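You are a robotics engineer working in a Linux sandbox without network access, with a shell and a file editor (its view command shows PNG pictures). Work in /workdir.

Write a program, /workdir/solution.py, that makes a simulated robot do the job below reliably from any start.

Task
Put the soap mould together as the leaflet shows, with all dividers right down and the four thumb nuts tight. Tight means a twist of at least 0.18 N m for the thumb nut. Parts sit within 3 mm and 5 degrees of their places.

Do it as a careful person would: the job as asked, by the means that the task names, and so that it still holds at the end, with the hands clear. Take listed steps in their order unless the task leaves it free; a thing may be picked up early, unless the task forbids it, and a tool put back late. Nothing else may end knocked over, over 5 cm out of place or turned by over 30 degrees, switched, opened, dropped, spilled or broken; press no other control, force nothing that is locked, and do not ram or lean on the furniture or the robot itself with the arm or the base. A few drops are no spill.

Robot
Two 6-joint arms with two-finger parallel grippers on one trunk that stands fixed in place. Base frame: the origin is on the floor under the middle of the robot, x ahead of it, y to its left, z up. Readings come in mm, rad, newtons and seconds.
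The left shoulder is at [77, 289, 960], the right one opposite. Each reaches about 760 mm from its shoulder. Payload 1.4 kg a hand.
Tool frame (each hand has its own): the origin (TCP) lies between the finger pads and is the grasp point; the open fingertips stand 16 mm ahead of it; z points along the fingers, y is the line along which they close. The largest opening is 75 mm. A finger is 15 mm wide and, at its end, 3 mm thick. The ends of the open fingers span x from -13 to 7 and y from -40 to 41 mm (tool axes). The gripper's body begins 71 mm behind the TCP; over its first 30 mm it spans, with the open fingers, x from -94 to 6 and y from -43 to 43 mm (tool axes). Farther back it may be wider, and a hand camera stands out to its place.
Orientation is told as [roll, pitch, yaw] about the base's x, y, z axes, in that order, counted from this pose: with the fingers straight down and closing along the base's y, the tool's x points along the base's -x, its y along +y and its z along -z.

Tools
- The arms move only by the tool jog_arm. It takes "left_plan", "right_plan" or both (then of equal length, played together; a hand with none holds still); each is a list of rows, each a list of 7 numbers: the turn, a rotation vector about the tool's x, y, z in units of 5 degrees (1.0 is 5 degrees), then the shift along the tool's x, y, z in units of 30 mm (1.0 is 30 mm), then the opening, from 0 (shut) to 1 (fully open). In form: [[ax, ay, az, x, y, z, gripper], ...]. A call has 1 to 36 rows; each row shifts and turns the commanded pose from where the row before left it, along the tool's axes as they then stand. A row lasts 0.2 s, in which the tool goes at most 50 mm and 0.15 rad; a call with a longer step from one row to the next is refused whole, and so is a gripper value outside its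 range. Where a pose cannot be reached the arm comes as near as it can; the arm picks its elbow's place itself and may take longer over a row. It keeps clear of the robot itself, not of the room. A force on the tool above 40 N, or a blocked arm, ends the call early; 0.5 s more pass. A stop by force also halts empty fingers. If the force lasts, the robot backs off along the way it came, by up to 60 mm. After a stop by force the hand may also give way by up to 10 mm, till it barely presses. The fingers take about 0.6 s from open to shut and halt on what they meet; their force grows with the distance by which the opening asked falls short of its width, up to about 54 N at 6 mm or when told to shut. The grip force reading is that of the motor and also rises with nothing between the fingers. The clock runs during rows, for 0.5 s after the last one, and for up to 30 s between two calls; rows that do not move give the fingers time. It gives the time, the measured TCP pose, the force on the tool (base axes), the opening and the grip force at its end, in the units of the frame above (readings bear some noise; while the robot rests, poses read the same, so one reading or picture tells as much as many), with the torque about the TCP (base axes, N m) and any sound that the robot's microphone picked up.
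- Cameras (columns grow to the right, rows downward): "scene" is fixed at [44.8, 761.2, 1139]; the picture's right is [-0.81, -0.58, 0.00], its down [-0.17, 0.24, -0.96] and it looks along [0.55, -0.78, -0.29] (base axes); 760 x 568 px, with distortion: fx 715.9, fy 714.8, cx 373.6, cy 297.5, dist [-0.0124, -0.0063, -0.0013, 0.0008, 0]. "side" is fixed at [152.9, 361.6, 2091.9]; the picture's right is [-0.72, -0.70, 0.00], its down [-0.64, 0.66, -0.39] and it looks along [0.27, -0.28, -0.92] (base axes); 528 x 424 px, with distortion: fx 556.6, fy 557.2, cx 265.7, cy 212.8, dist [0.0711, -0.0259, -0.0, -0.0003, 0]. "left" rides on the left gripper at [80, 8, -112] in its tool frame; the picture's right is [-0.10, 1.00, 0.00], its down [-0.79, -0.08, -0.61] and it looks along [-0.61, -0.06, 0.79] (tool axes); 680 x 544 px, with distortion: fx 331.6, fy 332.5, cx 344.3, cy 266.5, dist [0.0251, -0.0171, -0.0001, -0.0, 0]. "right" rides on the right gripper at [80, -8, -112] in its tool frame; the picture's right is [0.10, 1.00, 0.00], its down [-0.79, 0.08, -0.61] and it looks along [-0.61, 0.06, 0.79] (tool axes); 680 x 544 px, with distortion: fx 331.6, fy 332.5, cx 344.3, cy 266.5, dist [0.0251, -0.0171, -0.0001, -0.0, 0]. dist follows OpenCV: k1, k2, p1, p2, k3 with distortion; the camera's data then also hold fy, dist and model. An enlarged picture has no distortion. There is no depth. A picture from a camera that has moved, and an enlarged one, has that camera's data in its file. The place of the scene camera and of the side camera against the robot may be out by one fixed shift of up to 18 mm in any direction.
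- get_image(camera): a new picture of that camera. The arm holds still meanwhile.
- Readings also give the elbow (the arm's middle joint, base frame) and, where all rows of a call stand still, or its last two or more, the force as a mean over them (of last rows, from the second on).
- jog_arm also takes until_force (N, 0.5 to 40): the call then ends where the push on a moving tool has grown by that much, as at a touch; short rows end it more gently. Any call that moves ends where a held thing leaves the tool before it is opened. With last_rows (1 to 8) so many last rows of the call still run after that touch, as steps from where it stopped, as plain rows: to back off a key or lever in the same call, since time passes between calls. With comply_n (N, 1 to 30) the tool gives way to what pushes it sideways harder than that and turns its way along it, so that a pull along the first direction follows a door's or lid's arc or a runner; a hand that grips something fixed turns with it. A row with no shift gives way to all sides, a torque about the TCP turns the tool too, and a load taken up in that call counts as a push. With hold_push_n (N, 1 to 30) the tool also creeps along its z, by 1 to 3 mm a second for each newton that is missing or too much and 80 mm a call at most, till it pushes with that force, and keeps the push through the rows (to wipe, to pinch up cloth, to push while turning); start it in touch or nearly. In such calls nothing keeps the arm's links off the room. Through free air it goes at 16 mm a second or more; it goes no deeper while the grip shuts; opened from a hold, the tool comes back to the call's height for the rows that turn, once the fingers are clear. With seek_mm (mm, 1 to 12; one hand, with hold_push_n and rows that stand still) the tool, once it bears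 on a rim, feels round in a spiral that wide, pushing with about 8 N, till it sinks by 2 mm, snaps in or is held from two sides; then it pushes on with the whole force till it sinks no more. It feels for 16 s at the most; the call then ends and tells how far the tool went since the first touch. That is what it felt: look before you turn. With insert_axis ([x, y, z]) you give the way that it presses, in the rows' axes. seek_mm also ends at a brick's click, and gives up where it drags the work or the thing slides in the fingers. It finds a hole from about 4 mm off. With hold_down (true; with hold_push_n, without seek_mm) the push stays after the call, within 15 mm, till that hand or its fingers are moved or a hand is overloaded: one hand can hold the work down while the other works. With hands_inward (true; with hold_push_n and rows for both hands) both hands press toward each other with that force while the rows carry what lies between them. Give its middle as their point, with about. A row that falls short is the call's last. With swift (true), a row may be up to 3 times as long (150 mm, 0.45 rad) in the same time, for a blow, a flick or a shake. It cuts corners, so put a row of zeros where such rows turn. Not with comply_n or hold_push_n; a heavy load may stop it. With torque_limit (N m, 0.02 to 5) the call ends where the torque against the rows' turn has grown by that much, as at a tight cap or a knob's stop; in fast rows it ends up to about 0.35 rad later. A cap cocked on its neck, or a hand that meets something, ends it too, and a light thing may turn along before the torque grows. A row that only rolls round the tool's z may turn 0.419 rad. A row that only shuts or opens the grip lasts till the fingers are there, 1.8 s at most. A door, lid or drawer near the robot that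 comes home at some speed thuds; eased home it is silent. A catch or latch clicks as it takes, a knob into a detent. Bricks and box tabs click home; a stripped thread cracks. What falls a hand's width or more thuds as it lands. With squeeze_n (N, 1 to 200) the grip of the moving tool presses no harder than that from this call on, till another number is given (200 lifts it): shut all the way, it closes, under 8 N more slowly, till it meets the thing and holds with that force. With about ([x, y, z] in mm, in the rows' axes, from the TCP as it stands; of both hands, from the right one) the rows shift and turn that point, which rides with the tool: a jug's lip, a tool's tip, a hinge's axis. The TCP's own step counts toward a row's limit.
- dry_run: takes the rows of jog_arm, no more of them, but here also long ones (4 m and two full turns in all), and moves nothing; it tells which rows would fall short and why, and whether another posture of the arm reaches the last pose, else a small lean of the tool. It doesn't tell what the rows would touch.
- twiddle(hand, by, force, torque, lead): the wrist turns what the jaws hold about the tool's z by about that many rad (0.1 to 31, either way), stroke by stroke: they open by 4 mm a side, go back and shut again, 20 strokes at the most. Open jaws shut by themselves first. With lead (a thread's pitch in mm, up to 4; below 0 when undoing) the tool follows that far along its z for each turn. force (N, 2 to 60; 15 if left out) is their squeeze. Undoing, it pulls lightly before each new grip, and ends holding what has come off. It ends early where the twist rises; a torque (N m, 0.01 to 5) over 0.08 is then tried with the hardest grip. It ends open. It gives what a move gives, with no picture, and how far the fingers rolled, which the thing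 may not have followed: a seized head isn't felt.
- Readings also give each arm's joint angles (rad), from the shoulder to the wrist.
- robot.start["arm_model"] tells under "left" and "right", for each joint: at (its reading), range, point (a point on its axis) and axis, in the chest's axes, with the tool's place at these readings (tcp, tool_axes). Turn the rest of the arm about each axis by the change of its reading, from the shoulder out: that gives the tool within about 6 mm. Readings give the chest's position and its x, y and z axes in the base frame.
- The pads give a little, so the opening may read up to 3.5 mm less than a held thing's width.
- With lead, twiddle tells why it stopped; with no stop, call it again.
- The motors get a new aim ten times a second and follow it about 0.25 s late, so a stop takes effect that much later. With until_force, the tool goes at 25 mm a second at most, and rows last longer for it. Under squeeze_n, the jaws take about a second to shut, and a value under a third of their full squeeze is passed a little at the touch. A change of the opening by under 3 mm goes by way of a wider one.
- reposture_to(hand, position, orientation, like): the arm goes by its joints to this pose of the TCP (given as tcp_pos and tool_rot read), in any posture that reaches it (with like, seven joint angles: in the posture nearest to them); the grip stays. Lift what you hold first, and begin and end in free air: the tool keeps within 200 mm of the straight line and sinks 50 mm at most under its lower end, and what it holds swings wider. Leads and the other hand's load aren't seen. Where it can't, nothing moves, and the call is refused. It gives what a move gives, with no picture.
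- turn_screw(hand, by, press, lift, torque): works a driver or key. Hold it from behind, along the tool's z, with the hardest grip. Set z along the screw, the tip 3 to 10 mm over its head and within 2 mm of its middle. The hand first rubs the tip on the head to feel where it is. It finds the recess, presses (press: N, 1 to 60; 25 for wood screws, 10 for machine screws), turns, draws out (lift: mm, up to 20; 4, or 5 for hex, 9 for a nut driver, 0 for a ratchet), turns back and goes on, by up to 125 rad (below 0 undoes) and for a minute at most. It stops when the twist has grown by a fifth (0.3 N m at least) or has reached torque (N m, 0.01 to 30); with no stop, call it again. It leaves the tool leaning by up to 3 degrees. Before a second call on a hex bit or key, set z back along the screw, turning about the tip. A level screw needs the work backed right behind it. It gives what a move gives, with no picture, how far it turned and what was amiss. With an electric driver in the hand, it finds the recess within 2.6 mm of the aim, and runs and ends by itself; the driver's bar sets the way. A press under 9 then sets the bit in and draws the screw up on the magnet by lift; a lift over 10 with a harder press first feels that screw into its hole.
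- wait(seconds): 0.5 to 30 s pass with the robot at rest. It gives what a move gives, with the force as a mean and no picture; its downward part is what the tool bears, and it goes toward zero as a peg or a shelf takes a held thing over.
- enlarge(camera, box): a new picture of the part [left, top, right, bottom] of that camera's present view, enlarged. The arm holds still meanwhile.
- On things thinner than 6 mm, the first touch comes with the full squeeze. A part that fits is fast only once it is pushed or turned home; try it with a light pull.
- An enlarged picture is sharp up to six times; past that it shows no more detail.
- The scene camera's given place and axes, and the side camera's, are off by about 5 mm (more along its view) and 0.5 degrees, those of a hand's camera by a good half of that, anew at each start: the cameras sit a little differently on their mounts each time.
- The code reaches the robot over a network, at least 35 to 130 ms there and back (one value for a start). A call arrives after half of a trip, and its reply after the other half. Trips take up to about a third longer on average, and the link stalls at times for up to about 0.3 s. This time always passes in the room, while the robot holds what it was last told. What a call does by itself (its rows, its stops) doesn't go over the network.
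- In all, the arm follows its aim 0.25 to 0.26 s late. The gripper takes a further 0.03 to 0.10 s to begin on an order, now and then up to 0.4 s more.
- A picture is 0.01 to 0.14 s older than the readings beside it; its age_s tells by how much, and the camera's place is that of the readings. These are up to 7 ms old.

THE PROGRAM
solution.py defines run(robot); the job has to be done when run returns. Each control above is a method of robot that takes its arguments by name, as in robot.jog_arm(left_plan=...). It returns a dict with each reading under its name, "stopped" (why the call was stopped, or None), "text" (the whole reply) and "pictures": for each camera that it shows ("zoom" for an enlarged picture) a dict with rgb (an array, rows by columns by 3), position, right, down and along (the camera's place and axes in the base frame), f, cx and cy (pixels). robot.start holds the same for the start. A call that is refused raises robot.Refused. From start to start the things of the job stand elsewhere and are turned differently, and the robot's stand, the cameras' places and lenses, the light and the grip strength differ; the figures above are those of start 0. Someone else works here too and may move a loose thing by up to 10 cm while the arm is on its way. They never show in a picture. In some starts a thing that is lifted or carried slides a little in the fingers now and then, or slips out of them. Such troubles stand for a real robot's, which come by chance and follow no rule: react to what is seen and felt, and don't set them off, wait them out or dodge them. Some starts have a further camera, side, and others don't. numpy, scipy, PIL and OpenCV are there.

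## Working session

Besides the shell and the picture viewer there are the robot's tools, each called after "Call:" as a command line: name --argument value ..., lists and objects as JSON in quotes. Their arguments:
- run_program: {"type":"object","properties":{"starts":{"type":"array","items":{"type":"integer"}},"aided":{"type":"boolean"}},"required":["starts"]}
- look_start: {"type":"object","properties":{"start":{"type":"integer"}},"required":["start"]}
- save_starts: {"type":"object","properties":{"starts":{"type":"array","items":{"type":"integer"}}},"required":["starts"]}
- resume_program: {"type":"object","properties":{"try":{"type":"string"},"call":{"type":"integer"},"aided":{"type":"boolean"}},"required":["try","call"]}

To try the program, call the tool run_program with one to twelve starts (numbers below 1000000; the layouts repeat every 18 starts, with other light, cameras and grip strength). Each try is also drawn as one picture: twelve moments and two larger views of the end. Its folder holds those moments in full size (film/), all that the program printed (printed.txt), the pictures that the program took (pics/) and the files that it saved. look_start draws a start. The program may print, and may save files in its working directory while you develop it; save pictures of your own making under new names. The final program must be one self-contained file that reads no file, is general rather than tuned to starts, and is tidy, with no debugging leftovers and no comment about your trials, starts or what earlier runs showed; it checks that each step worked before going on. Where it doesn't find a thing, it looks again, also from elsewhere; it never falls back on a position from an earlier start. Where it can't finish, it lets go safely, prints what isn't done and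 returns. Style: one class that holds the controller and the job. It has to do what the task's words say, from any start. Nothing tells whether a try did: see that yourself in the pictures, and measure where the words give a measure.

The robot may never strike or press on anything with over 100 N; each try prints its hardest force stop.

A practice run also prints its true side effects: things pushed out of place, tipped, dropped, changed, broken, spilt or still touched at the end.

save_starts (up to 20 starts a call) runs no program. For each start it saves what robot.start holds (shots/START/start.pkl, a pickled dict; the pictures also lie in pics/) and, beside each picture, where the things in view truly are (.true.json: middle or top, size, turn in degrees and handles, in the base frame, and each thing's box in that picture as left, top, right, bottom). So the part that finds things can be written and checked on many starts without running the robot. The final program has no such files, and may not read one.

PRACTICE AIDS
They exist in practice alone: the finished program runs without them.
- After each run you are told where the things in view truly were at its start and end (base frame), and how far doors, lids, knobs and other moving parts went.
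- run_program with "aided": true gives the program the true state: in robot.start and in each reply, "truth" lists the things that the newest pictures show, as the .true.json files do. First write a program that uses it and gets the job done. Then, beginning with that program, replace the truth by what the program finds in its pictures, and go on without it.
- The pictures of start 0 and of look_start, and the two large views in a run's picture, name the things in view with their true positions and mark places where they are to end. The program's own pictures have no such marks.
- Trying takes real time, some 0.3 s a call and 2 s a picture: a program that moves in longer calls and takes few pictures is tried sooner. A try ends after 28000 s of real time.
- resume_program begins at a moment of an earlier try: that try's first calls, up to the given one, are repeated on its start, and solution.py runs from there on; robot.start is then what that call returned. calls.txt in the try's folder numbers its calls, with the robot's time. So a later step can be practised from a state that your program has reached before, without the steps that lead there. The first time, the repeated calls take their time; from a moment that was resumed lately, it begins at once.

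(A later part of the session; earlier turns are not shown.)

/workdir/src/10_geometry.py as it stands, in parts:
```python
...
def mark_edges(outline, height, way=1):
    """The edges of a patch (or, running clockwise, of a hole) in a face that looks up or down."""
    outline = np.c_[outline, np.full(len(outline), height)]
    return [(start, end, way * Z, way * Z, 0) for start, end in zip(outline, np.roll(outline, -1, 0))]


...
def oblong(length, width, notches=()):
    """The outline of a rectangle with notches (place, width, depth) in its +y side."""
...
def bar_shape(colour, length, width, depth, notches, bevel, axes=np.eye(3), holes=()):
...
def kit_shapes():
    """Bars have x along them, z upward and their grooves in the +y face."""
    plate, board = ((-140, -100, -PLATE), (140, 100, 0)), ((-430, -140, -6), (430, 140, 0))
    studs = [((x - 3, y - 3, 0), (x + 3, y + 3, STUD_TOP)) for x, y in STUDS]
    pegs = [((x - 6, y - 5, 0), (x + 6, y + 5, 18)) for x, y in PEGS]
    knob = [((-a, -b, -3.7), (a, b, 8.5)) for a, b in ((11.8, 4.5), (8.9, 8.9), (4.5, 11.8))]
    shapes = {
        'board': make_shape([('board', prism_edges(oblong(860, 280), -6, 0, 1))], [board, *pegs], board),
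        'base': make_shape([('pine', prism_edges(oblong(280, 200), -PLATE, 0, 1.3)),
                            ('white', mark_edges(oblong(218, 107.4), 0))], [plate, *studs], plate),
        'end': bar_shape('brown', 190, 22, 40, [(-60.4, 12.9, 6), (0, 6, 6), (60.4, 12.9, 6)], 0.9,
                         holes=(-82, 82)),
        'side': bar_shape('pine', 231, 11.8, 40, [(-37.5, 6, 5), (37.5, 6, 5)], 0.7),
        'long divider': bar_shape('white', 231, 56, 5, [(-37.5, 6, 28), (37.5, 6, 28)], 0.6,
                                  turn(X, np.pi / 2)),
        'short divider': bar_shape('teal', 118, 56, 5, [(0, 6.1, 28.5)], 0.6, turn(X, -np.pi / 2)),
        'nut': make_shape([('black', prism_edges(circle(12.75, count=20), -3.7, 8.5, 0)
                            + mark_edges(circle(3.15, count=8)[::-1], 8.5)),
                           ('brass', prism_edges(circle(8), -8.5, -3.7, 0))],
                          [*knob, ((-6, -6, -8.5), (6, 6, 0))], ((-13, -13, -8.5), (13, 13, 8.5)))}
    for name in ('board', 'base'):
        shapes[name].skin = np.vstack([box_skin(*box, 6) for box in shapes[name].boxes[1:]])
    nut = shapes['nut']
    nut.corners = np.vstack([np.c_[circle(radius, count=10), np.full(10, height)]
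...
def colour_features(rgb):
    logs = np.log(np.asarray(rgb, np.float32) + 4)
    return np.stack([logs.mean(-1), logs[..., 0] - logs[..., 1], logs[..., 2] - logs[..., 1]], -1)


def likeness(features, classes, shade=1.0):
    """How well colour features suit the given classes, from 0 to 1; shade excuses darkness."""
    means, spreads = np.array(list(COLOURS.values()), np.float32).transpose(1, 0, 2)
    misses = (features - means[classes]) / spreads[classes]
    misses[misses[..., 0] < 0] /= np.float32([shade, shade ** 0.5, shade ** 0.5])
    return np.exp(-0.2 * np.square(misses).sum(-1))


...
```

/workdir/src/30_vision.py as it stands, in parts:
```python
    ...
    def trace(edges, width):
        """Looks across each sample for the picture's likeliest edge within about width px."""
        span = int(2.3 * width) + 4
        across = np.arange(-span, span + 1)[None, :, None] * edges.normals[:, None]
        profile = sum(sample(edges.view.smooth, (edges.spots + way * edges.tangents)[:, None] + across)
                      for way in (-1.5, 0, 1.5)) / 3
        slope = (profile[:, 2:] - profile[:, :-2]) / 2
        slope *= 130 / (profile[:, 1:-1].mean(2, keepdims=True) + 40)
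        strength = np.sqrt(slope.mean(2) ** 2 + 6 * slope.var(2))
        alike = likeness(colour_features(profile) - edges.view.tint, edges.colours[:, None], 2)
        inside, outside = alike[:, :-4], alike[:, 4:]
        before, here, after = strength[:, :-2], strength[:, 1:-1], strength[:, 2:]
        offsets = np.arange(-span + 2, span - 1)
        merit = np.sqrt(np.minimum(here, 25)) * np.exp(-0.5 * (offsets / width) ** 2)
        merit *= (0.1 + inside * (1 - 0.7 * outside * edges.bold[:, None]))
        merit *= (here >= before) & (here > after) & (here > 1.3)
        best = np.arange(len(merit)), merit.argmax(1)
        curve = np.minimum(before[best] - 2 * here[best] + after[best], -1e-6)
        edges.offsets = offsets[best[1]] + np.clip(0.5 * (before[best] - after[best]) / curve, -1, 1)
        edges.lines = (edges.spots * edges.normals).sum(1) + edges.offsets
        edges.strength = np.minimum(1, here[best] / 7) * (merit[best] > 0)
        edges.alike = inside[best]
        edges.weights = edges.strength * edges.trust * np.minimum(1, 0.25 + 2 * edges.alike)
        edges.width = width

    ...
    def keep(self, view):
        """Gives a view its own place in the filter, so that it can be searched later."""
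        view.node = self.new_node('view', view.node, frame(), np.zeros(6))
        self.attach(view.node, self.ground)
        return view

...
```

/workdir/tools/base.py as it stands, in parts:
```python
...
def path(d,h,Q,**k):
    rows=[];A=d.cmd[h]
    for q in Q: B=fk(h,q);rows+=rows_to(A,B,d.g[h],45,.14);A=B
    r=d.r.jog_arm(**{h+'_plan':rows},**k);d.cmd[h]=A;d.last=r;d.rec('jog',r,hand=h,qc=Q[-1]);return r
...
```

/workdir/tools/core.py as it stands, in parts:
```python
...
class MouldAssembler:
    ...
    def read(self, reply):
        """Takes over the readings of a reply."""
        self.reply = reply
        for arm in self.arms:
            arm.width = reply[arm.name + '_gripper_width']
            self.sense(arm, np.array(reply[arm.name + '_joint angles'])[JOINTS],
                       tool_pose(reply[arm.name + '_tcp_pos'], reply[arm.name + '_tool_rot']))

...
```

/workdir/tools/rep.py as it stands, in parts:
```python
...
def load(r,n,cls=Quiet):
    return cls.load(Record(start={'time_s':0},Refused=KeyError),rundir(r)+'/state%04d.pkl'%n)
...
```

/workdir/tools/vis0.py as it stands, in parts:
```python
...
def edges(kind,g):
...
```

```bash
cd /workdir && cat dev/common.py dev/full.py build.py tools/calib.py tools/replay.py tools/rep.py
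```

```text
import pickle, os, time, traceback, sys
np.set_printoptions(suppress=True, linewidth=220, precision=2, legacy='1.25')
class Tap:
    """counts calls"""
    def __init__(s, robot, n=0): s.r=robot; s.n=n; s.start=robot.start; s.Refused=robot.Refused; s.log=[]
    def __getattr__(s, k):
        f=getattr(s.r,k)
        def g(**a):
            r=f(**a); s.n+=1; s.t=r.get('time_s',getattr(s,'t',0))
            if 'leant' in r['text'] or 'sound' in r['text'] or 'heard' in r['text']:
                for l in r['text'].split('\n'):
                    if 'leant' in l or 'sound' in l or 'heard' in l: L('   !!',s.n,l[:200])
            return r
        return g
FOLLOWS=[]
LOG=open('log.txt','w')
def L(*a): print(*a,file=LOG,flush=True)
def overlay(a,v,sc=1):
    im=v.rgb[:,:,::-1].copy();so=a.solids()
    for b in [p for p in a.parts if p.known]:
        s=a.edges_in(v,b,so)
        if s is None: continue
        for p,t,k in zip(s.spots,s.tangents,s.bold): cv2.line(im,tuple(((p-t)*16).astype(int).tolist()),tuple(((p+t)*16).astype(int).tolist()),(0,255,0) if k else(255,0,255),1,cv2.LINE_AA,4)
    return im
class Dev(MouldAssembler):
    def note(self, what, *a):
        n=self.robot.n;t=self.reply['time_s']
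        if what=='look':
            arm,v,how=a;cv2.imwrite('o%04d_%s.jpg'%(n,arm.name[0]),overlay(self,v),[1,88])
            L(n,t,'look',arm.name,' '.join('%s %.2f/%d'%(p.name[:2],*s) for p,s in v.seen.items() if s[1]>12 and (s[0]<.75 or p.parent in self.arms or p is self.base)),*(['SHAKEN']+[x.name for x in how[0]] if how[0] else []),*(['SLID',how[2]] if how[1] else []))
        elif what=='follow':
            arm,path,start,learn=a;last=path[-1]-path[len(path)//2]
            FOLLOWS.append(dict(n=n,side=arm.side,path=np.array(path),start=start,q=arm.q,aim=arm.aim,lag=arm.lag.copy(),learn=learn,hold=arm.holding and arm.holding.name))
            try: d=chain(arm.side,path[-1])[0][:3,3]-chain(arm.side,arm.q)[0][:3,3]
            except: d=0
            L(n,t,'  go',arm.name[0],len(path),np.round((path[-1]-arm.q)*1e3).astype(int),np.round(last*1e3).astype(int),d.round(1))
        else: L(n,t,what,*[getattr(x,'name',x) if isinstance(x,Record) else x for x in a])
    def save(self, tag=''):
        d={k:v for k,v in vars(self).items() if k not in('robot','reply')}
        def enc(x):
            return x
        class P(pickle.Pickler):
            def persistent_id(s,o):
                if o is Record: return 'R'
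                for k,sh in SHAPES.items():
                    if o is sh: return 'S'+k
        with open('state%04d.pkl'%self.robot.n,'wb') as f: P(f).dump(d)
        pickle.dump(FOLLOWS,open('follows.pkl','wb'));L(self.robot.n,'saved',tag)
    @classmethod
    def load(cls, robot, path):
        class U(pickle.Unpickler):
            def persistent_load(s,k): return Record if k=='R' else SHAPES[k[1:]]
        a=cls.__new__(cls);vars(a).update(U(open(path,'rb')).load());a.robot=Tap(robot,int(path[-8:-4]));a.reply=robot.start
        for p in a.kit:
            if p.place is not None: p.place=min(PLACES[p.name],key=lambda q:abs(q-p.place).sum())
        for p in a.parts: vars(p).setdefault('doubted',False)
        vars(a).setdefault('searches',0);vars(a).setdefault('drawings',0)
        if 0: a.intended=min(sum(PLACES.values(),[]),key=lambda q:abs(q-a.intended).sum())
        if 'left_tcp_pos' in robot.start: a.read(robot.start)
        return a
    def show(self):
        for p in self.parts:
            T=self.pose(p);L('  ',p.name,p.known,T[:3,3].round(1),np.degrees(Rotation.from_matrix(T[:3,:3]).as_euler('xyz')).round(1),round(getattr(p,'evidence',0),1),'DONE'*bool(p.done))
def steps(a,until,limit=3):
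    bad=0
    while bad<limit and not until(a):
        try:
            if not a.advance(): break
            a.save('step')
        except Setback as e:
            L('SETBACK',e);print('setback',a.robot.n,e);bad+=1;a.save('setback')
    a.show();print('calls',a.robot.n)
def run(robot):
    a=Dev(Tap(robot))
    try: a.run()
    except Exception:
        L(traceback.format_exc());print(traceback.format_exc()[-900:])
    a.show();print('calls',a.robot.n)
import glob,sys,py_compile
s=''.join(open(f).read() for f in sorted(glob.glob('/workdir/src/*.py')))
open('/workdir/tools/core.py','w').write(s)
if len(sys.argv)>1: s+='\n'+open('/workdir/dev/common.py').read()+'\n'+open(sys.argv[1]).read()
open('/workdir/solution.py','w').write(s);compile(s,'solution.py','exec')
"""collects linearised free fits from a replay for the calibration of the shapes"""
from replay import *
P0=dict(bL=280,bW=200,bT=15.5,bb=1.3,sL=218,sW=107.4,sZ=0.0,
 eL=190,eW=22,eH=40,eb=.9,eg=60.4,egw=12.9,egd=6,emw=6,eh=82,ehr=3.8,
 iL=231,iW=11.8,iH=40,ib=.7,ig=37.5,igw=6,igd=5,
 lL=231,lH=56,lT=5,lb=.6,lg=37.5,lgw=6,lgd=28, hL=118,hH=56,hT=5,hb=.6,hgw=6.1,hgd=28.5)
if os.path.exists('/workdir/tools/P0.json'): P0=json.load(open('/workdir/tools/P0.json'))
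def shapes(P):
    p=Record(**P);plate=((-140,-100,-PLATE),(140,100,0))
    return {'base': make_shape([('pine', prism_edges(oblong(p.bL, p.bW), -p.bT, 0, p.bb)),('white', mark_edges(oblong(p.sL,p.sW), p.sZ))], [plate], plate),
        'end': bar_shape('brown', p.eL,p.eW,p.eH, [(-p.eg,p.egw,p.egd), (0, p.emw,p.egd), (p.eg,p.egw,p.egd)], p.eb, holes=(-p.eh,p.eh)),
        'side': bar_shape('pine', p.iL,p.iW,p.iH, [(-p.ig,p.igw,p.igd), (p.ig,p.igw,p.igd)], p.ib),
        'long divider': bar_shape('white', p.lL,p.lH,p.lT, [(-p.lg,p.lgw,p.lgd), (p.lg,p.lgw,p.lgd)], p.lb,turn(X, np.pi / 2)),
        'short divider': bar_shape('teal', p.hL,p.hH,p.hT, [(0,p.hgw,p.hgd)], p.hb, turn(X, -np.pi / 2))}
S0=shapes(P0);DS={k:shapes({**P0,k:P0[k]+1e-4}) for k in P0}
for k in S0: assert len(S0[k].centres)==len(SHAPES[k].centres) and abs(S0[k].centres-SHAPES[k].centres).max()<1e-6,k
records=[];prev=[None]
def hook(a,v):
    key=np.r_[a.left.q,a.right.q]
    views=[v]
    if prev[0] and abs(prev[0][0]-key).max()<.004 and prev[0][1].arm is not v.arm: views.append(prev[0][1])
    prev[0]=(key,v)
    parts=[p for p in a.parts if p.known and p.name in S0 and any(w.seen.get(p,(0,0))[0]>.55 and w.seen[p][1]>30 for w in views) and (p.parent is not a.ground or p is a.base)]
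    if a.base not in parts: return
    s=a.snapshot()
    for x in a.arms: a.loosen(x,np.r_[np.zeros(18),[.004]*6,[1]*3])
    for p in parts[1:]: a.loosen(p,[1,1,1,.01,.01,.01])
    old=dict(vars(TUNE));vars(TUNE).update(px=.05,mm=.03)
    found=a.fit(views,parts);vars(TUNE).update(old)
    nl=6*(len(parts)+len(views)-1);R=[]
    for e in found:
        if a.agreement([e],e.part)[0]<.55: continue
        miss,slope=a.misfit(e,e.lines);L=np.zeros((len(miss),nl));i=parts.index(e.part);L[:,6*i:6*i+6]=slope
        if e.view is not v: L[:,-6:]=-slope
        eye=carry(inverse(a.pose(e.part)),a.pose(e.view.node)[:3,3]);G=np.zeros((len(miss),len(P0)+4))
        for j,k in enumerate(P0):
            sh=DS[k][e.part.name]
            if len(sh.centres)==len(e.part.shape.centres):
                d=(contour(sh,eye)[0][e.index]-e.points)/1e-4
                if abs(d).max()<50: G[:,j]=((d@a.pose(e.part)[:3,:3].T)*slope[:,:3]).sum(1)
        at=e.spots+e.offsets[:,None]*e.normals
        inn,out=(sample(e.view.smooth,(at+w*e.normals)[None])[0] for w in(-2.5,2.5))
        G[:,-4]=(inn.mean(1)-out.mean(1))/(inn.mean(1)+out.mean(1)+1);G[:,-3]=(inn>250).mean(1)-(out>250).mean(1)
        G[:,-2]=((e.spots-e.view.centre)*e.normals).sum(1)/100
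        G[:,-1]=G[:,-4]*(e.view.focal/330-1)
        R.append(dict(miss=miss,L=L,G=G,w=e.weights,seg=e.part.shape.segments[e.index],part=e.part.name,f=e.view.focal,bold=e.bold,scale=np.linalg.norm(slope[:,:3],axis=1)))
    C=[]
    for i,p in enumerate(parts):
        if p.parent is a.base and p.done and p.name in('end','side'):
            M=np.linalg.inv(twist_of_step(a.pose(p)));L=np.zeros((6,nl));L[:,6*i:6*i+6]=M;L[:,:6]=-M
            C.append((L,step_between(p.T,p.place),np.array([.7,.7,.15,.004,.001,.004])))
    records.append(dict(R=R,C=C,n=a.k,nl=nl,pair=len(views)>1));a.restore(s)
if __name__=='__main__':
    replay(sys.argv[1],int(sys.argv[2]),True,hook);pickle.dump(records,open('/workdir/v/cal_%s.pkl'%sys.argv[1],'wb'))
"""replays the estimator over the log of a dev run (old runs without a reply log)"""
from rep import *
import re
def replay(r,until,verbose=True,hook=None,cls=None):
    d=rundir(r);s=int(d.split('start')[1])
    start=pickle.load(open(f'/workdir/shots/{s}/start.pkl','rb'))
    class R(cls or Quiet):
        def photograph(self,arm,points=None):
            self.k=self.todo.pop(0);p=picture(r,self.k)
            tool=reading_camera(p)@inverse(mounts[arm.name]);q=joints_for(arm.side,tool)
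            if abs(q-arm.q).max()>.004: self.sense(arm,q,tool)
            return self.new_view(arm,p)
        def travel_both(self,goals):
            n=self.moves.pop(0)
            for f in F:
                if f['n']==n: setq(f['side'],f['q'])
        def note(self,what,*x):
            if what=='look':
                self.last=x
                if hook: hook(self,x[1])
        def check_hold(self,arm): pass
        def check_mould(self,seen): pass
    a=R(Record(start=start,Refused=KeyError));mounts={x.name:x.camera.T.copy() for x in a.arms}
    F=pickle.load(open(d+'/follows.pkl','rb'));S=states(r)
    def setq(side,q):
        arm=a.left if side>0 else a.right;a.sense(arm,q,chain(side,q)[0]);return arm
    for x in a.arms: x.width=0
    a.moves=[1,4,7,10];a.todo=[2,3,5,6,8,9,11,12];a.survey(SEARCHES[0])
    o=load(r,12);order=[]
    for p in o.kit:
        c=[q for q in a.kit if q.name==p.name and q not in order]
        order.append(min(c,key=lambda q:np.linalg.norm(a.pose(q)[:3,3]-o.pose(p)[:3,3])))
    a.kit=order;a.parts=a.parts[:2]+order
    lines=[l.split() for l in open(d+'/log.txt') if l[0].isdigit()]
    lines=[l for l in lines if 12<int(l[0])<=until and l[1]!='saved' and l[2] not in('shove','flipped','trials')]
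    out=[];count=0;last=None
    for i,l in enumerate(lines):
        n,what=int(l[0]),l[2];nxt=lines[i+1] if i+1<len(lines) else [0,0,0]
        later=lambda:load(r,min(k for k in S if k>=n))
        if what=='go':
            f=next(f for f in F if f['n']==n and f['side']==(1 if l[3]=='l' else -1));last=a.left if l[3]=='l' else a.right
            o=later();oa=getattr(o,last.name)
            if last.holding and not f['hold']:
                part=last.holding;last.holding=None;op=o.kit[a.kit.index(part)]
                if op.parent is o.base:
                    a.attach(part,a.base);a.loosen(part,[.5,.5,.5,.01,.005,.005]);part.done=op.done
                elif op.known: a.put(part,a.ground,a.pose(a.base)@o.relative(op,o.base),[2,2,.5,.01,.01,.02])
                else: a.restart(part,a.pose(part));part.known=False
            setq(f['side'],f['q'])
            if not last.holding: last.width=oa.width if not oa.holding else oa.take.opening
        elif what=='studs':
            o=later();a.put(a.base,a.ground,a.pose(a.board)@o.relative(o.base,o.board),[4,4,.3,.001,.001,.03])
        elif what=='found':
            o=later()
            for p,op in zip(a.kit,o.kit):
                if op.known and not p.known: a.restart(p,a.pose(a.base)@o.relative(op,o.base));p.known=True
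        elif what=='gripped':
            o=later();oa=getattr(o,last.name)
            if oa.holding:
                last.holding=a.kit[o.kit.index(oa.holding)];last.take=oa.take;last.width=float(l[3]);last.holding.done=False;last.holding.place=None
                a.in_hand(last,inverse(oa.take.hold),2.5,.05);a.loosen(a.ground,[1,1,0,0,0,.002]);count=0
        elif what=='lowered': count=min(count+1,2)
        elif what=='SETBACK': count=0
        elif what=='look':
            eye=getattr(a,l[3]);a.todo=[n]
            if n in S:
                for x in load(r,n).arms: setq(x.side,x.q)
            if nxt[2]=='seen':
                arm=next(x for x in a.arms if x.holding);part=arm.holding
                if part.place is None:
                    o=later();op=o.kit[a.kit.index(part)];part.place=op.place
                    want=op.T if op.parent in o.arms else inverse(getattr(o,arm.name).take.hold)
                    t=min(SYMMETRIES[part.name],key=lambda t:np.linalg.norm(step_between(part.T@t,want)[3:]))
                    a.attach(part,arm,t);arm.take.hold=inverse(t)@arm.take.hold
                first=lines[i-1][2]!='seen' or lines[i-1][3]==l[3]
                if first:
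                    a.in_hand(arm,part.T,*[(4,.07),(.3,.004),(.6,.02)][count]);parts=[part,*a.mould()]
                before=a.offsets(part);v=a.look(eye,None,parts);now=a.offsets(part)
                how=a.last[2];prev=next(x for x in lines[i::-1] if x[2] in('lowered','go'))
                out.append(dict(n=n,own=eye is arm,part=part.name,before=before,now=now,how=how,count=count,first=first,seen=v.seen[part],base=v.seen[a.base]))
                if verbose: print(n,part.name[:5],'own  ' if eye is arm else 'watch',now.round(1).tolist(),'d',(now-before).round(1).tolist(),' '.join('%s %.2f/%d'%(p.name[:2],*s) for p,s in v.seen.items() if s[1]>12),*(['SHAKEN'] if how[0] else []),*(['SLID'] if how[1] else []))
            else:
                v=a.look(eye);how=a.last[2]
                if nxt[2]=='released':
                    part=min([p for p in a.kit if p.parent is a.base],key=lambda p:0 if p is a.held else 1)
                    out.append(dict(n=n,released=a.offsets(part),part=part.name))
                    if verbose: print(n,'RELEASED',part.name,a.offsets(part).round(1).tolist(),step_between(part.place,part.T))
                elif verbose and how[0]: print(n,'   look',eye.name,'SHAKEN',[x.name for x in how[0]])
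        for x in a.arms:
            if x.holding: a.held=x.holding
    return a,out
if __name__=='__main__':
    replay(sys.argv[1],int(sys.argv[2]))
# offline access to a dev run: states and pictures by call number
import sys,os;sys.path.insert(0,'/workdir/tools')
from off import *
import core
_src=open('/workdir/dev/common.py').read().replace("open('log.txt','w')","sys.stdout")
exec(_src)
def rundir(r): return r if '/' in r else glob.glob('/workdir/runs/'+r.replace('_','_start'))[0]
_maps={}
def picture(r,n):
    d=rundir(r)
    if d not in _maps:
        calls=[int(l.split()[0]) for l in open(d+'/calls.txt') if 'enlarge' in l]
        fs=sorted(glob.glob(d+'/pics/*zoom.png'),key=lambda f:int(os.path.basename(f).split('_')[0]))
        _maps[d]=dict(zip(calls[-len(fs):],fs))
    return pic(_maps[d][n])
class Quiet(Dev):
    def note(self,*a): pass
    def save(self,*a): pass
def load(r,n,cls=Quiet):
    return cls.load(Record(start={'time_s':0},Refused=KeyError),rundir(r)+'/state%04d.pkl'%n)
def states(r): return sorted(int(f[-8:-4]) for f in glob.glob(rundir(r)+'/state*.pkl'))
def reading_camera(p):
    return frame(p['position'],Rotation.from_matrix(np.array([p['right'],p['down'],p['along']]).T).as_matrix())
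def whose(a,p):
    return min(a.arms,key=lambda arm:np.linalg.norm(a.pose(arm.camera)[:3,3]-p['position']))
```

```bash
cd /workdir/tools && cat > calsolve.py <<'EOF'
import pickle,glob,sys,numpy as np,json,os
np.set_printoptions(suppress=True,linewidth=200,precision=2)
P0=dict(bL=280,bW=200,bT=15.5,bb=1.3,sL=218,sW=107.4,sZ=0.0,
 eL=190,eW=22,eH=40,eb=.9,eg=60.4,egw=12.9,egd=6,emw=6,eh=82,ehr=3.8,
 iL=231,iW=11.8,iH=40,ib=.7,ig=37.5,igw=6,igd=5,
 lL=231,lH=56,lT=5,lb=.6,lg=37.5,lgw=6,lgd=28, hL=118,hH=56,hT=5,hb=.6,hgw=6.1,hgd=28.5)
if os.path.exists('P0.json'): P0=json.load(open('P0.json'))
names=list(P0)+['contrast','satur','focal','contrastzoom']
def solve(records,fixed=(),iters=4):
    npar=len(names);prior=np.array([1e-4 if k in fixed else 1.0 for k in names]);p=np.zeros(npar)
    dx=[np.zeros(r['nl']) for r in records]
    for it in range(iters):
        A=np.diag(1/prior**2);b=np.zeros(npar);keep=[];ss=sw=0
        for r,x in zip(records,dx):
            nl=r['nl'];H=np.zeros((nl+npar+1,)*2)
            for e in r['R']:
                res=e['miss']-e['L']@x-e['G']@p
                w=e['w']/(1+(res/.6)**2)**2/.5**2
                ss+=(e['w']*np.minimum(res**2,1)).sum();sw+=e['w'].sum()
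                M=np.c_[e['L'],e['G'],e['miss']]
                S=.2*(e['seg'][:,None]==np.unique(e['seg']))
                mix=S.T*w@M
                H+=M.T*w@M-mix.T@np.linalg.solve(S.T*w@S+np.eye(len(mix)),mix)
            for L,res,sg in r['C']:
                w=1/sg**2/(1+((res-L@x)/sg/2.5)**2)
                M=np.c_[L,np.zeros((6,npar)),res];H+=M.T*w@M
            H[:nl,:nl]+=np.diag(np.tile([1/9]*3+[1/.02**2]*3,nl//6))
            K=np.linalg.solve(H[:nl,:nl],H[:nl,nl:]);keep.append(K)
            G=H[nl:,nl:]-H[nl:,:nl]@K;A+=G[:-1,:-1];b+=G[:-1,-1]
        p=np.linalg.solve(A,b);dx=[K[:,-1]-K[:,:-1]@p for K in keep]
    return p,np.sqrt(np.diag(np.linalg.inv(A))),np.sqrt(ss/sw)
if __name__=='__main__':
    sets={f:pickle.load(open(f,'rb')) for f in sorted(glob.glob('../v/cal_*.pkl'))}
    fixed=sys.argv[1].split(',')
    out=[solve(r,fixed) for r in sets.values()]+[solve(sum(sets.values(),[]),fixed)]
    print([ (f,len(r)) for f,r in sets.items()],[round(o[2],3) for o in out],'base rms',[round(solve(r,names,3)[2],3) for r in sets.values()])
    for j,k in enumerate(names): print('%12s %6.1f'%(k,P0.get(k,0)),' '.join('%6.2f(%.2f)'%(o[0][j],o[1][j]) for o in out))
EOF
time python3 calsolve.py bL,eH,iH
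```

```text
[('../v/cal_018_0.pkl', 95), ('../v/cal_018_14.pkl', 175), ('../v/cal_018_2.pkl', 65)] [np.float64(0.271), np.float64(0.38), np.float64(0.334), np.float64(0.349)] base rms [np.float64(0.412), np.float64(0.444), np.float64(0.44)]
          bL  280.0   0.00(0.00)  -0.00(0.00)   0.00(0.00)  -0.00(0.00)
          bW  200.0   0.02(0.08)  -0.27(0.06)   0.07(0.09)  -0.11(0.04)
          bT   15.5  -0.86(0.12)  -0.87(0.05)   0.62(0.11)  -0.56(0.05)
          bb    1.3   0.27(0.12)   0.12(0.07)   0.71(0.16)   0.08(0.05)
          sL  218.0  -0.08(0.08)  -0.32(0.08)   0.75(0.08)   0.15(0.04)
          sW  107.4  -0.21(0.04)  -0.48(0.03)   0.09(0.06)  -0.19(0.02)
          sZ    0.0   0.43(0.05)   0.65(0.03)   0.00(0.05)   0.46(0.02)
          eL  190.0   0.40(0.05)  -0.19(0.05)  -0.24(0.09)   0.19(0.03)
          eW   22.0  -0.03(0.02)   0.02(0.02)  -0.10(0.03)  -0.01(0.01)
          eH   40.0  -0.00(0.00)  -0.00(0.00)  -0.00(0.00)  -0.00(0.00)
          eb    0.9  -0.27(0.03)  -0.37(0.03)  -0.25(0.05)  -0.31(0.02)
          eg   60.4   0.29(0.02)   0.26(0.02)   0.11(0.04)   0.27(0.01)
         egw   12.9   0.21(0.02)   0.12(0.03)   0.22(0.04)   0.21(0.01)
         egd    6.0  -0.11(0.02)  -0.06(0.01)   0.13(0.04)  -0.08(0.01)
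         emw    6.0  -0.07(0.03)  -0.02(0.04)   0.04(0.07)  -0.04(0.02)
          eh   82.0   0.13(0.03)  -0.09(0.03)  -0.16(0.06)   0.06(0.02)
         ehr    3.8   0.00(0.97)   1.93(0.53)  -0.11(0.96)   0.32(0.48)
          iL  231.0   0.00(0.97)  -0.23(0.07)  -0.19(0.38)  -0.06(0.06)
          iW   11.8   0.00(0.97)   0.16(0.02)  -0.03(0.09)   0.14(0.02)
          iH   40.0   0.00(0.00)  -0.00(0.00)   0.00(0.00)  -0.00(0.00)
          ib    0.7   0.00(0.97)  -0.20(0.03)   0.11(0.15)  -0.21(0.03)
          ig   37.5   0.00(0.97)  -0.03(0.01)   0.03(0.08)   0.00(0.01)
         igw    6.0   0.00(0.97)   0.07(0.02)  -0.26(0.11)   0.10(0.02)
         igd    5.0   0.00(0.97)  -0.05(0.02)  -0.18(0.08)  -0.06(0.02)
          lL  231.0   0.00(0.97)   0.22(0.16)  -0.11(0.96)   0.23(0.16)
          lH   56.0   0.00(0.97)  -0.01(0.09)  -0.11(0.96)  -0.05(0.09)
          lT    5.0   0.00(0.97)  -0.27(0.07)  -0.11(0.96)  -0.32(0.07)
          lb    0.6   0.00(0.97)  -0.41(0.14)  -0.11(0.96)  -0.52(0.14)
          lg   37.5   0.00(0.97)   0.02(0.03)  -0.11(0.96)   0.03(0.03)
         lgw    6.0   0.00(0.97)   0.05(0.09)  -0.11(0.96)   0.11(0.09)
         lgd   28.0   0.00(0.97)  -0.10(0.07)  -0.11(0.96)  -0.09(0.07)
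          hL  118.0   0.00(0.97)   0.03(0.11)  -0.11(0.96)   0.05(0.11)
          hH   56.0   0.00(0.97)  -0.07(0.08)  -0.11(0.96)  -0.09(0.08)
          hT    5.0   0.00(0.97)  -0.01(0.08)  -0.11(0.96)  -0.07(0.08)
          hb    0.6   0.00(0.97)  -0.03(0.13)  -0.11(0.96)  -0.12(0.13)
         hgw    6.1   0.00(0.97)   0.01(0.07)  -0.11(0.96)   0.04(0.07)
         hgd   28.5   0.00(0.97)   0.53(0.10)  -0.11(0.96)   0.52(0.10)
    contrast    0.0   0.79(0.03)   0.68(0.02)   1.50(0.05)   0.77(0.02)
       satur    0.0   0.02(0.05)   0.02(0.06)  -0.01(0.04)   0.09(0.03)
       focal    0.0  -0.21(0.04)  -0.02(0.03)   0.11(0.05)  -0.08(0.02)
contrastzoom    0.0   0.28(0.05)   0.41(0.02)  -0.11(0.08)   0.36(0.02)
real	0m3.079s
user	0m5.260s
sys	0m0.142s
```

```bash
cd /workdir && python3 - <<'EOF'
import re
p='src/30_vision.py';s=open(p).read()
old=s[s.index("        slope = (profile[:, 2:] - profile[:, :-2]) / 2"):s.index("        edges.alike = inside[best]")]
new='''        slope = (profile[:, 2:] - profile[:, :-2]) / 2
        steepness = np.sqrt(slope.mean(2) ** 2 + 6 * slope.var(2))
        strength = steepness[:, 1:-1] * 130 / (profile[:, 2:-2].mean(2) + 40)
        alike = likeness(colour_features(profile) - edges.view.tint, edges.colours[:, None], 2)
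        inside, outside = alike[:, :-4], alike[:, 4:]
        before, here, after = steepness[:, :-2], steepness[:, 1:-1], steepness[:, 2:]
        offsets = np.arange(-span + 2, span - 1)
        merit = np.sqrt(np.minimum(strength, 25)) * np.exp(-0.5 * (offsets / width) ** 2)
        merit *= (0.1 + inside * (1 - 0.7 * outside * edges.bold[:, None]))
        merit *= (here >= before) & (here > after) & (strength > 1.3)
        best = np.arange(len(merit)), merit.argmax(1)
        curve = np.minimum(before[best] - 2 * here[best] + after[best], -1e-6)
        edges.offsets = offsets[best[1]] + np.clip(0.5 * (before[best] - after[best]) / curve, -1, 1)
        edges.lines = (edges.spots * edges.normals).sum(1) + edges.offsets
        edges.strength = np.minimum(1, strength[best] / 7) * (merit[best] > 0)
'''
open(p,'w').write(s.replace(old,new))
p='src/10_geometry.py';s=open(p).read()
s=s.replace("mark_edges(oblong(218, 107.4), 0)","mark_edges(oblong(218, 107.2), 0.5)")
s=s.replace("[(-60.4, 12.9, 6), (0, 6, 6), (60.4, 12.9, 6)], 0.9","[(-60.6, 13.1, 6), (0, 6, 6), (60.6, 13.1, 6)], 0.6")
s=s.replace("bar_shape('pine', 231, 11.8, 40, [(-37.5, 6, 5), (37.5, 6, 5)], 0.7)","bar_shape('pine', 231, 12, 40, [(-37.5, 6, 5), (37.5, 6, 5)], 0.5)")
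s=s.replace("(37.5, 6, 28)], 0.6,","(37.5, 6, 28)], 0.4,").replace("[(0, 6.1, 28.5)], 0.6,","[(0, 6.1, 29)], 0.4,")
open(p,'w').write(s)
import json
P0=dict(bL=280,bW=200,bT=15.5,bb=1.3,sL=218,sW=107.2,sZ=0.5,
 eL=190,eW=22,eH=40,eb=.6,eg=60.6,egw=13.1,egd=6,emw=6,eh=82,ehr=3.8,
 iL=231,iW=12,iH=40,ib=.5,ig=37.5,igw=6,igd=5,
 lL=231,lH=56,lT=5,lb=.4,lg=37.5,lgw=6,lgd=28, hL=118,hH=56,hT=5,hb=.4,hgw=6.1,hgd=29)
json.dump(P0,open('tools/P0.json','w'))
EOF
python3 build.py dev/full.py; cd tools; export OMP_NUM_THREADS=1 OPENBLAS_NUM_THREADS=1
time ( (python3 calib.py 018_2 227 > ../v/r2.txt 2>&1; python3 calib.py 018_0 320 > ../v/r0.txt 2>&1) & python3 calib.py 018_14 581 > ../v/r14.txt 2>&1; wait); for f in 0 2 14; do echo $f $(grep -c SHAKEN ../v/r$f.txt) $(wc -l < ../v/r$f.txt); done; python3 calsolve.py bL,eH,iH
```

```text
0 15 75
2 33 58
14 48 168
[('../v/cal_018_0.pkl', 95), ('../v/cal_018_14.pkl', 177), ('../v/cal_018_2.pkl', 65)] [np.float64(0.265), np.float64(0.367), np.float64(0.312), np.float64(0.337)] base rms [np.float64(0.281), np.float64(0.385), np.float64(0.344)]
          bL  280.0   0.00(0.00)  -0.00(0.00)   0.00(0.00)  -0.00(0.00)
          bW  200.0   0.02(0.08)  -0.22(0.06)  -0.06(0.10)  -0.08(0.04)
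          bT   15.5  -0.78(0.12)  -1.01(0.05)  -0.33(0.14)  -0.77(0.04)
          bb    1.3   0.28(0.12)   0.14(0.07)  -0.02(0.17)   0.00(0.05)
          sL  218.0  -0.10(0.08)  -0.39(0.07)   0.53(0.09)   0.01(0.04)
          sW  107.2  -0.06(0.04)  -0.31(0.03)   0.15(0.06)  -0.04(0.02)
          sZ    0.5  -0.06(0.05)   0.22(0.02)  -0.06(0.07)   0.05(0.02)
          eL  190.0   0.38(0.05)  -0.26(0.05)  -0.07(0.09)   0.17(0.03)
          eW   22.0  -0.06(0.02)  -0.00(0.02)  -0.05(0.03)  -0.02(0.01)
          eH   40.0  -0.00(0.00)  -0.00(0.00)  -0.00(0.00)  -0.00(0.00)
          eb    0.6  -0.06(0.03)  -0.14(0.03)   0.05(0.05)  -0.08(0.02)
          eg   60.6   0.10(0.02)   0.04(0.02)  -0.06(0.04)   0.07(0.01)
         egw   13.1   0.04(0.02)  -0.03(0.03)  -0.03(0.04)   0.03(0.01)
         egd    6.0  -0.09(0.02)  -0.04(0.01)   0.14(0.04)  -0.07(0.01)
         emw    6.0  -0.04(0.03)  -0.05(0.04)  -0.01(0.06)  -0.03(0.02)
          eh   82.0   0.10(0.03)  -0.14(0.03)  -0.15(0.06)   0.04(0.02)
         ehr    3.8   0.05(0.97)   2.54(0.52)  -0.01(0.96)   0.98(0.47)
          iL  231.0   0.05(0.97)  -0.16(0.07)   0.15(0.38)   0.01(0.06)
          iW   12.0   0.05(0.97)   0.03(0.02)  -0.07(0.08)   0.02(0.02)
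          iH   40.0   0.00(0.00)  -0.00(0.00)   0.00(0.00)  -0.00(0.00)
          ib    0.5   0.05(0.97)  -0.10(0.03)   0.22(0.15)  -0.12(0.03)
          ig   37.5   0.05(0.97)  -0.05(0.01)   0.09(0.08)  -0.02(0.01)
         igw    6.0   0.05(0.97)   0.10(0.02)  -0.09(0.11)   0.14(0.02)
         igd    5.0   0.05(0.97)  -0.02(0.02)  -0.11(0.06)  -0.03(0.02)
          lL  231.0   0.05(0.97)   0.13(0.15)  -0.01(0.96)   0.18(0.15)
          lH   56.0   0.05(0.97)  -0.01(0.09)  -0.01(0.96)  -0.01(0.09)
          lT    5.0   0.05(0.97)  -0.27(0.06)  -0.01(0.96)  -0.31(0.06)
          lb    0.4   0.05(0.97)  -0.33(0.13)  -0.01(0.96)  -0.42(0.13)
          lg   37.5   0.05(0.97)  -0.00(0.03)  -0.01(0.96)   0.01(0.03)
         lgw    6.0   0.05(0.97)   0.13(0.08)  -0.01(0.96)   0.18(0.08)
         lgd   28.0   0.05(0.97)  -0.01(0.07)  -0.01(0.96)   0.00(0.07)
          hL  118.0   0.05(0.97)  -0.03(0.11)  -0.01(0.96)   0.02(0.11)
          hH   56.0   0.05(0.97)  -0.09(0.08)  -0.01(0.96)  -0.09(0.08)
          hT    5.0   0.05(0.97)   0.04(0.08)  -0.01(0.96)  -0.00(0.07)
          hb    0.4   0.05(0.97)   0.12(0.12)  -0.01(0.96)   0.05(0.12)
         hgw    6.1   0.05(0.97)   0.03(0.07)  -0.01(0.96)   0.06(0.07)
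         hgd   29.0   0.05(0.97)   0.05(0.10)  -0.01(0.96)   0.04(0.10)
    contrast    0.0   0.09(0.03)  -0.02(0.02)   0.67(0.05)   0.05(0.01)
       satur    0.0   0.02(0.05)   0.03(0.06)   0.08(0.03)   0.11(0.02)
       focal    0.0  -0.30(0.04)   0.01(0.03)  -0.02(0.05)  -0.10(0.02)
contrastzoom    0.0   0.13(0.05)   0.31(0.02)  -0.11(0.07)   0.26(0.02)
real	2m48.497s
user	5m6.397s
sys	0m3.031s
```

```bash
cd /workdir && cut -c1-190 v/r2.txt | head -58
```

```text
16    look right SHAKEN ['board', 'side', 'table']
34 end watch [[2.4, -1.4, 91.5], [2.5, 1.2, 85.9]] d [[-2.0, -0.2, 5.7], [-2.0, 0.7, 3.3]] en 0.73/167 ba 0.98/147 SLID
35 end own   [[2.5, -2.2, 91.0], [2.6, 0.2, 85.4]] d [[0.1, -0.8, -0.5], [0.1, -1.0, -0.5]] en 0.91/79 ba 0.94/257
37 end watch [[1.3, 0.0, 66.4], [1.3, 0.1, 64.7]] d [[0.5, -1.8, 0.0], [0.5, -0.9, 0.0]] en 0.77/165 ba 0.91/145 SHAKEN
38 end own   [[1.4, 0.2, 66.3], [1.4, -0.3, 64.5]] d [[0.1, 0.1, -0.0], [0.1, -0.5, -0.2]] en 0.91/81 ba 0.92/237
40 end watch [[-0.4, 2.1, 48.5], [-0.4, 1.5, 48.9]] d [[-0.1, -0.4, 1.1], [-0.2, 0.3, -0.0]] en 0.82/162 ba 0.95/142
41 end own   [[-0.4, 2.4, 48.6], [-0.4, 1.0, 48.6]] d [[0.0, 0.3, 0.1], [0.1, -0.6, -0.2]] en 0.91/79 ba 0.96/223
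43 end watch [[-0.2, 1.4, 48.2], [-0.2, -0.2, 48.0]] d [[-0.1, 0.5, 0.0], [-0.1, 0.4, -0.0]] en 0.76/162 ba 0.96/142
44 end own   [[-0.2, 1.8, 48.4], [-0.2, 0.1, 48.1]] d [[-0.1, 0.4, 0.2], [-0.1, 0.4, 0.2]] en 0.91/78 ba 0.76/219
53 end watch [[-0.9, -1.0, 42.5], [-0.9, -0.9, 43.3]] d [[-0.6, -2.8, -5.9], [-0.6, -1.1, -4.9]] en 0.82/169 ba 0.89/140 SHAKEN
55 end watch [[-0.6, -2.6, -1.6], [-0.6, -2.1, 0.9]] d [[0.5, 2.5, 5.2], [0.5, 1.0, 3.5]] en 0.82/139 ba 0.82/73 SHAKEN
57 end watch [[-0.5, -1.0, -0.2], [-0.5, -0.9, -0.1]] d [[-0.0, 1.4, 2.5], [-0.0, 1.5, 0.8]] en 0.75/139 ba 0.98/70 SHAKEN
60 RELEASED end [[-0.5, -0.4, -0.2], [-0.5, -0.5, 0.2]] [-0.43 -0.59 -0.03  0.01  0.    0.  ]
63    look right SHAKEN ['board', 'side', 'table']
70 end watch [[-2.2, 0.0, 89.5], [-2.1, -0.2, 91.7]] d [[-2.7, 1.8, 5.7], [-2.7, 4.5, 10.3]] en 0.70/101 ba 0.91/299 en 0.88/93
71 end own   [[-3.0, 4.6, 88.7], [-2.9, 1.4, 91.0]] d [[-0.8, 4.6, -0.8], [-0.8, 1.6, -0.7]] en 0.79/65 ba 0.95/135 en 0.97/16
73 end watch [[-3.1, -5.0, 64.2], [-3.1, -4.2, 63.8]] d [[-0.7, -0.3, 1.3], [-0.7, -0.3, 1.6]] en 0.73/133 ba 0.87/179 en 0.81/51
74 end own   [[0.8, -3.2, 67.1], [0.8, -4.1, 65.6]] d [[3.9, 1.8, 2.9], [3.9, 0.1, 1.9]] en 0.97/64 ba 0.83/161 en 0.92/13 SHAKEN
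76 end watch [[-4.2, -1.4, 48.7], [-4.2, -4.2, 48.8]] d [[-3.5, 0.4, -1.8], [-3.5, 1.7, -1.2]] en 0.75/134 ba 0.92/131 en 0.81/93 SHAKEN
77 end own   [[-3.9, -2.5, 48.9], [-3.9, -5.0, 48.8]] d [[0.3, -1.1, 0.3], [0.2, -0.7, 0.0]] en 0.86/64 ba 0.95/159
89 end watch [[-4.1, -2.5, 49.0], [-4.1, -5.5, 49.1]] d [[-1.3, -0.2, 0.6], [-1.3, 0.3, 1.2]] en 0.77/133 ba 0.92/131 en 0.81/90 SHAKEN
90 end own   [[-5.2, -2.8, 50.2], [-5.1, -6.2, 50.8]] d [[-1.0, -0.3, 1.2], [-1.0, -0.7, 1.7]] en 0.95/64 ba 0.98/159 SHAKEN
102 end watch [[-4.1, -2.6, 49.1], [-4.0, -5.5, 49.1]] d [[0.6, 0.3, -1.2], [0.6, 1.2, -1.8]] en 0.73/133 ba 0.94/131 en 0.83/88 SHAKEN
103 end own   [[-4.6, -2.8, 50.4], [-4.5, -5.9, 51.2]] d [[-0.5, -0.1, 1.3], [-0.5, -0.4, 2.1]] en 0.95/62 ba 0.98/160 SHAKEN
115 end watch [[-4.0, -2.6, 49.1], [-4.0, -5.5, 49.1]] d [[0.6, 0.2, -1.3], [0.6, 0.5, -2.3]] en 0.73/133 ba 0.93/131 en 0.82/89 SHAKEN
116 end own   [[-3.8, -2.7, 50.5], [-3.8, -5.9, 51.6]] d [[0.2, -0.1, 1.4], [0.2, -0.4, 2.5]] en 0.97/63 ba 0.99/160 SHAKEN
128 end watch [[-4.0, -2.3, 49.1], [-4.0, -5.3, 49.0]] d [[-0.2, 0.4, -1.4], [-0.2, 0.6, -2.6]] en 0.74/133 ba 0.94/129 en 0.84/88 SHAKEN
133 end watch [[3.3, -0.9, 77.4], [3.4, -1.9, 74.0]] d [[0.3, -0.8, -2.3], [0.3, 0.3, -5.0]] en 0.52/117 ba 0.95/248 en 0.83/19
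134 end own   [[6.5, -0.2, 80.7], [6.5, -3.7, 80.9]] d [[3.1, 0.7, 3.3], [3.1, -1.8, 6.9]] en 0.97/63 ba 0.97/162 en 0.81/14 SHAKEN
136 end watch [[-4.5, 0.7, 60.1], [-4.5, -0.3, 57.3]] d [[-1.8, 0.8, -1.9], [-1.8, 1.6, -3.7]] en 0.74/134 ba 0.93/173 en 0.85/41 SHAKEN
137 end own   [[-4.2, -0.3, 60.5], [-4.2, -1.3, 57.6]] d [[0.3, -1.0, 0.3], [0.3, -1.0, 0.3]] en 0.78/66 ba 0.91/162
139 end watch [[-1.1, -0.1, 45.4], [-1.1, -0.4, 44.8]] d [[-0.9, 0.1, 0.3], [-0.9, 0.4, 0.3]] en 0.76/129 ba 0.86/129 en 0.77/75
141 end watch [[-1.0, -3.6, 0.5], [-1.0, -2.2, 0.6]] d [[-0.5, -2.1, -0.5], [-0.5, -0.3, -1.7]] en 0.79/103 ba 0.87/81 en 0.81/33 SHAKEN
144 RELEASED end [[-1.1, -1.2, 0.0], [-1.1, -0.4, -0.3]] [-1.15 -0.72 -0.11 -0.   -0.   -0.  ]
147    look left SHAKEN ['board', 'base', 'end', 'table']
153 side watch [[-8.4, 0.4, 74.0], [-8.4, -0.4, 76.9]] d [[-3.2, 2.4, -5.8], [-3.2, 0.8, -5.2]] si 0.65/159 ba 0.96/115 en 0.96/71 SHAKEN
154 side own   [[-10.3, 0.5, 71.9], [-10.2, 0.7, 78.6]] d [[-1.8, 0.1, -2.1], [-1.7, 1.1, 1.7]] si 0.65/67 ba 0.95/166 en 0.50/133 SHAKEN
156 side watch [[-6.3, -1.1, 60.6], [-6.3, 0.2, 58.6]] d [[-2.3, 0.3, 3.0], [-2.3, 0.4, -1.6]] si 0.80/156 ba 0.99/117 en 0.63/13 en 0.95/58 SHAKEN
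157 side own   [[-6.8, -1.9, 61.2], [-6.8, -0.0, 59.5]] d [[-0.5, -0.8, 0.6], [-0.5, -0.2, 0.9]] si 0.56/67 ba 0.92/173 en 0.56/116
159 side watch [[-1.6, -3.1, 39.2], [-1.6, -3.1, 38.3]] d [[2.0, -1.5, -0.5], [2.0, -1.5, -0.4]] si 0.91/151 ba 1.00/68 en 0.98/40 SHAKEN
160 side own   [[-4.5, -2.5, 36.7], [-4.5, -2.9, 39.3]] d [[-2.9, 0.6, -2.5], [-2.9, 0.2, 1.0]] si 0.71/69 ba 0.91/175 en 0.63/98 SHAKEN
172 side watch [[-2.2, -2.5, 39.4], [-2.2, -3.3, 38.3]] d [[-0.7, -3.7, 2.8], [-0.7, -4.1, 1.0]] si 0.77/147 ba 0.99/70 en 0.97/39 SHAKEN
173 side own   [[-3.1, -2.6, 36.5], [-3.1, -2.9, 38.2]] d [[-0.8, -0.1, -2.9], [-0.8, 0.4, -0.1]] si 0.71/68 ba 0.88/151 en 0.60/98 SHAKEN
185 side watch [[-2.6, -2.0, 39.5], [-2.6, -3.2, 38.4]] d [[-1.1, -0.4, 3.0], [-1.1, -1.2, 0.4]] si 0.91/148 ba 0.99/73 en 0.98/40 SHAKEN
186 side own   [[-2.4, -2.2, 36.7], [-2.4, -2.7, 38.5]] d [[0.2, -0.2, -2.8], [0.2, 0.5, 0.1]] si 0.71/67 ba 0.92/151 en 0.70/96 SHAKEN
197 side watch [[18.0, 12.6, 40.7], [18.7, 11.0, 22.1]] d [[1.7, -0.2, 2.9], [2.0, 0.3, -1.6]] si 0.90/147 ba 0.99/79 en 0.42/17 en 0.94/32
198 side own   [[19.8, 14.1, 40.7], [20.7, 11.7, 21.3]] d [[1.9, 1.5, 0.0], [1.9, 0.7, -0.7]] si 0.73/66 ba 0.91/209 en 0.66/66 SHAKEN
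203 side watch [[18.4, 13.2, 42.1], [19.6, 10.4, 19.0]] d [[-1.4, -0.9, 1.4], [-1.1, -1.3, -2.4]] si 0.78/147 ba 0.99/80 en 0.38/18 en 0.95/40 SHAKEN
208 side watch [[0.2, -0.5, 66.2], [0.2, -0.2, 64.5]] d [[-0.1, -0.9, 0.8], [-0.1, -0.1, -0.5]] si 0.79/79 ba 0.97/118 en 0.94/84
209 side own   [[0.3, -0.1, 63.9], [0.3, -0.2, 66.9]] d [[0.0, 0.4, -2.3], [0.1, -0.0, 2.4]] si 0.69/68 ba 0.88/150 en 0.70/115 SHAKEN
211 side watch [[0.3, -0.8, 49.0], [0.3, 0.4, 53.2]] d [[0.5, -2.6, 0.2], [0.5, -0.1, 0.1]] si 0.60/73 ba 0.94/137 en 0.97/78
212 side own   [[0.7, -0.7, 49.1], [0.7, -1.1, 52.1]] d [[0.4, 0.1, 0.1], [0.3, -1.5, -1.1]] si 0.67/68 ba 0.88/152 en 0.71/105
214 side watch [[0.1, -0.8, 37.4], [0.2, -1.0, 40.0]] d [[-0.3, -0.5, 0.6], [-0.3, -0.9, -0.0]] si 0.58/65 ba 0.96/125 en 0.93/58
215 side own   [[-1.2, -0.9, 36.4], [-1.2, -2.5, 39.8]] d [[-1.3, -0.1, -1.0], [-1.3, -1.4, -0.2]] si 0.70/68 ba 0.94/176 en 0.74/97 SHAKEN
220 side watch [[-0.8, -1.4, 31.5], [-0.8, -2.6, 35.0]] d [[0.3, -0.5, -4.9], [0.3, -0.1, -4.9]] si 0.43/67 ba 0.97/130 en 0.96/85 SLID
222 side watch [[-2.7, -7.2, 29.8], [-2.5, -5.2, 39.6]] d [[3.2, -2.0, 2.9], [3.2, 0.4, 2.3]] si 0.71/63 ba 0.97/115 en 0.98/54 SHAKEN
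224 side watch [[-13.9, -21.0, -3.8], [-10.1, -15.2, 37.1]] d [[-4.0, -0.7, -13.4], [-0.7, 0.1, 13.8]] si 0.96/60 ba 0.99/78 en 0.97/42 SLID
227 RELEASED side [[-13.4, -21.6, -4.6], [-9.5, -15.5, 36.7]] [ -6.22 -16.95  15.68  -0.05   0.19  -0.02]
```

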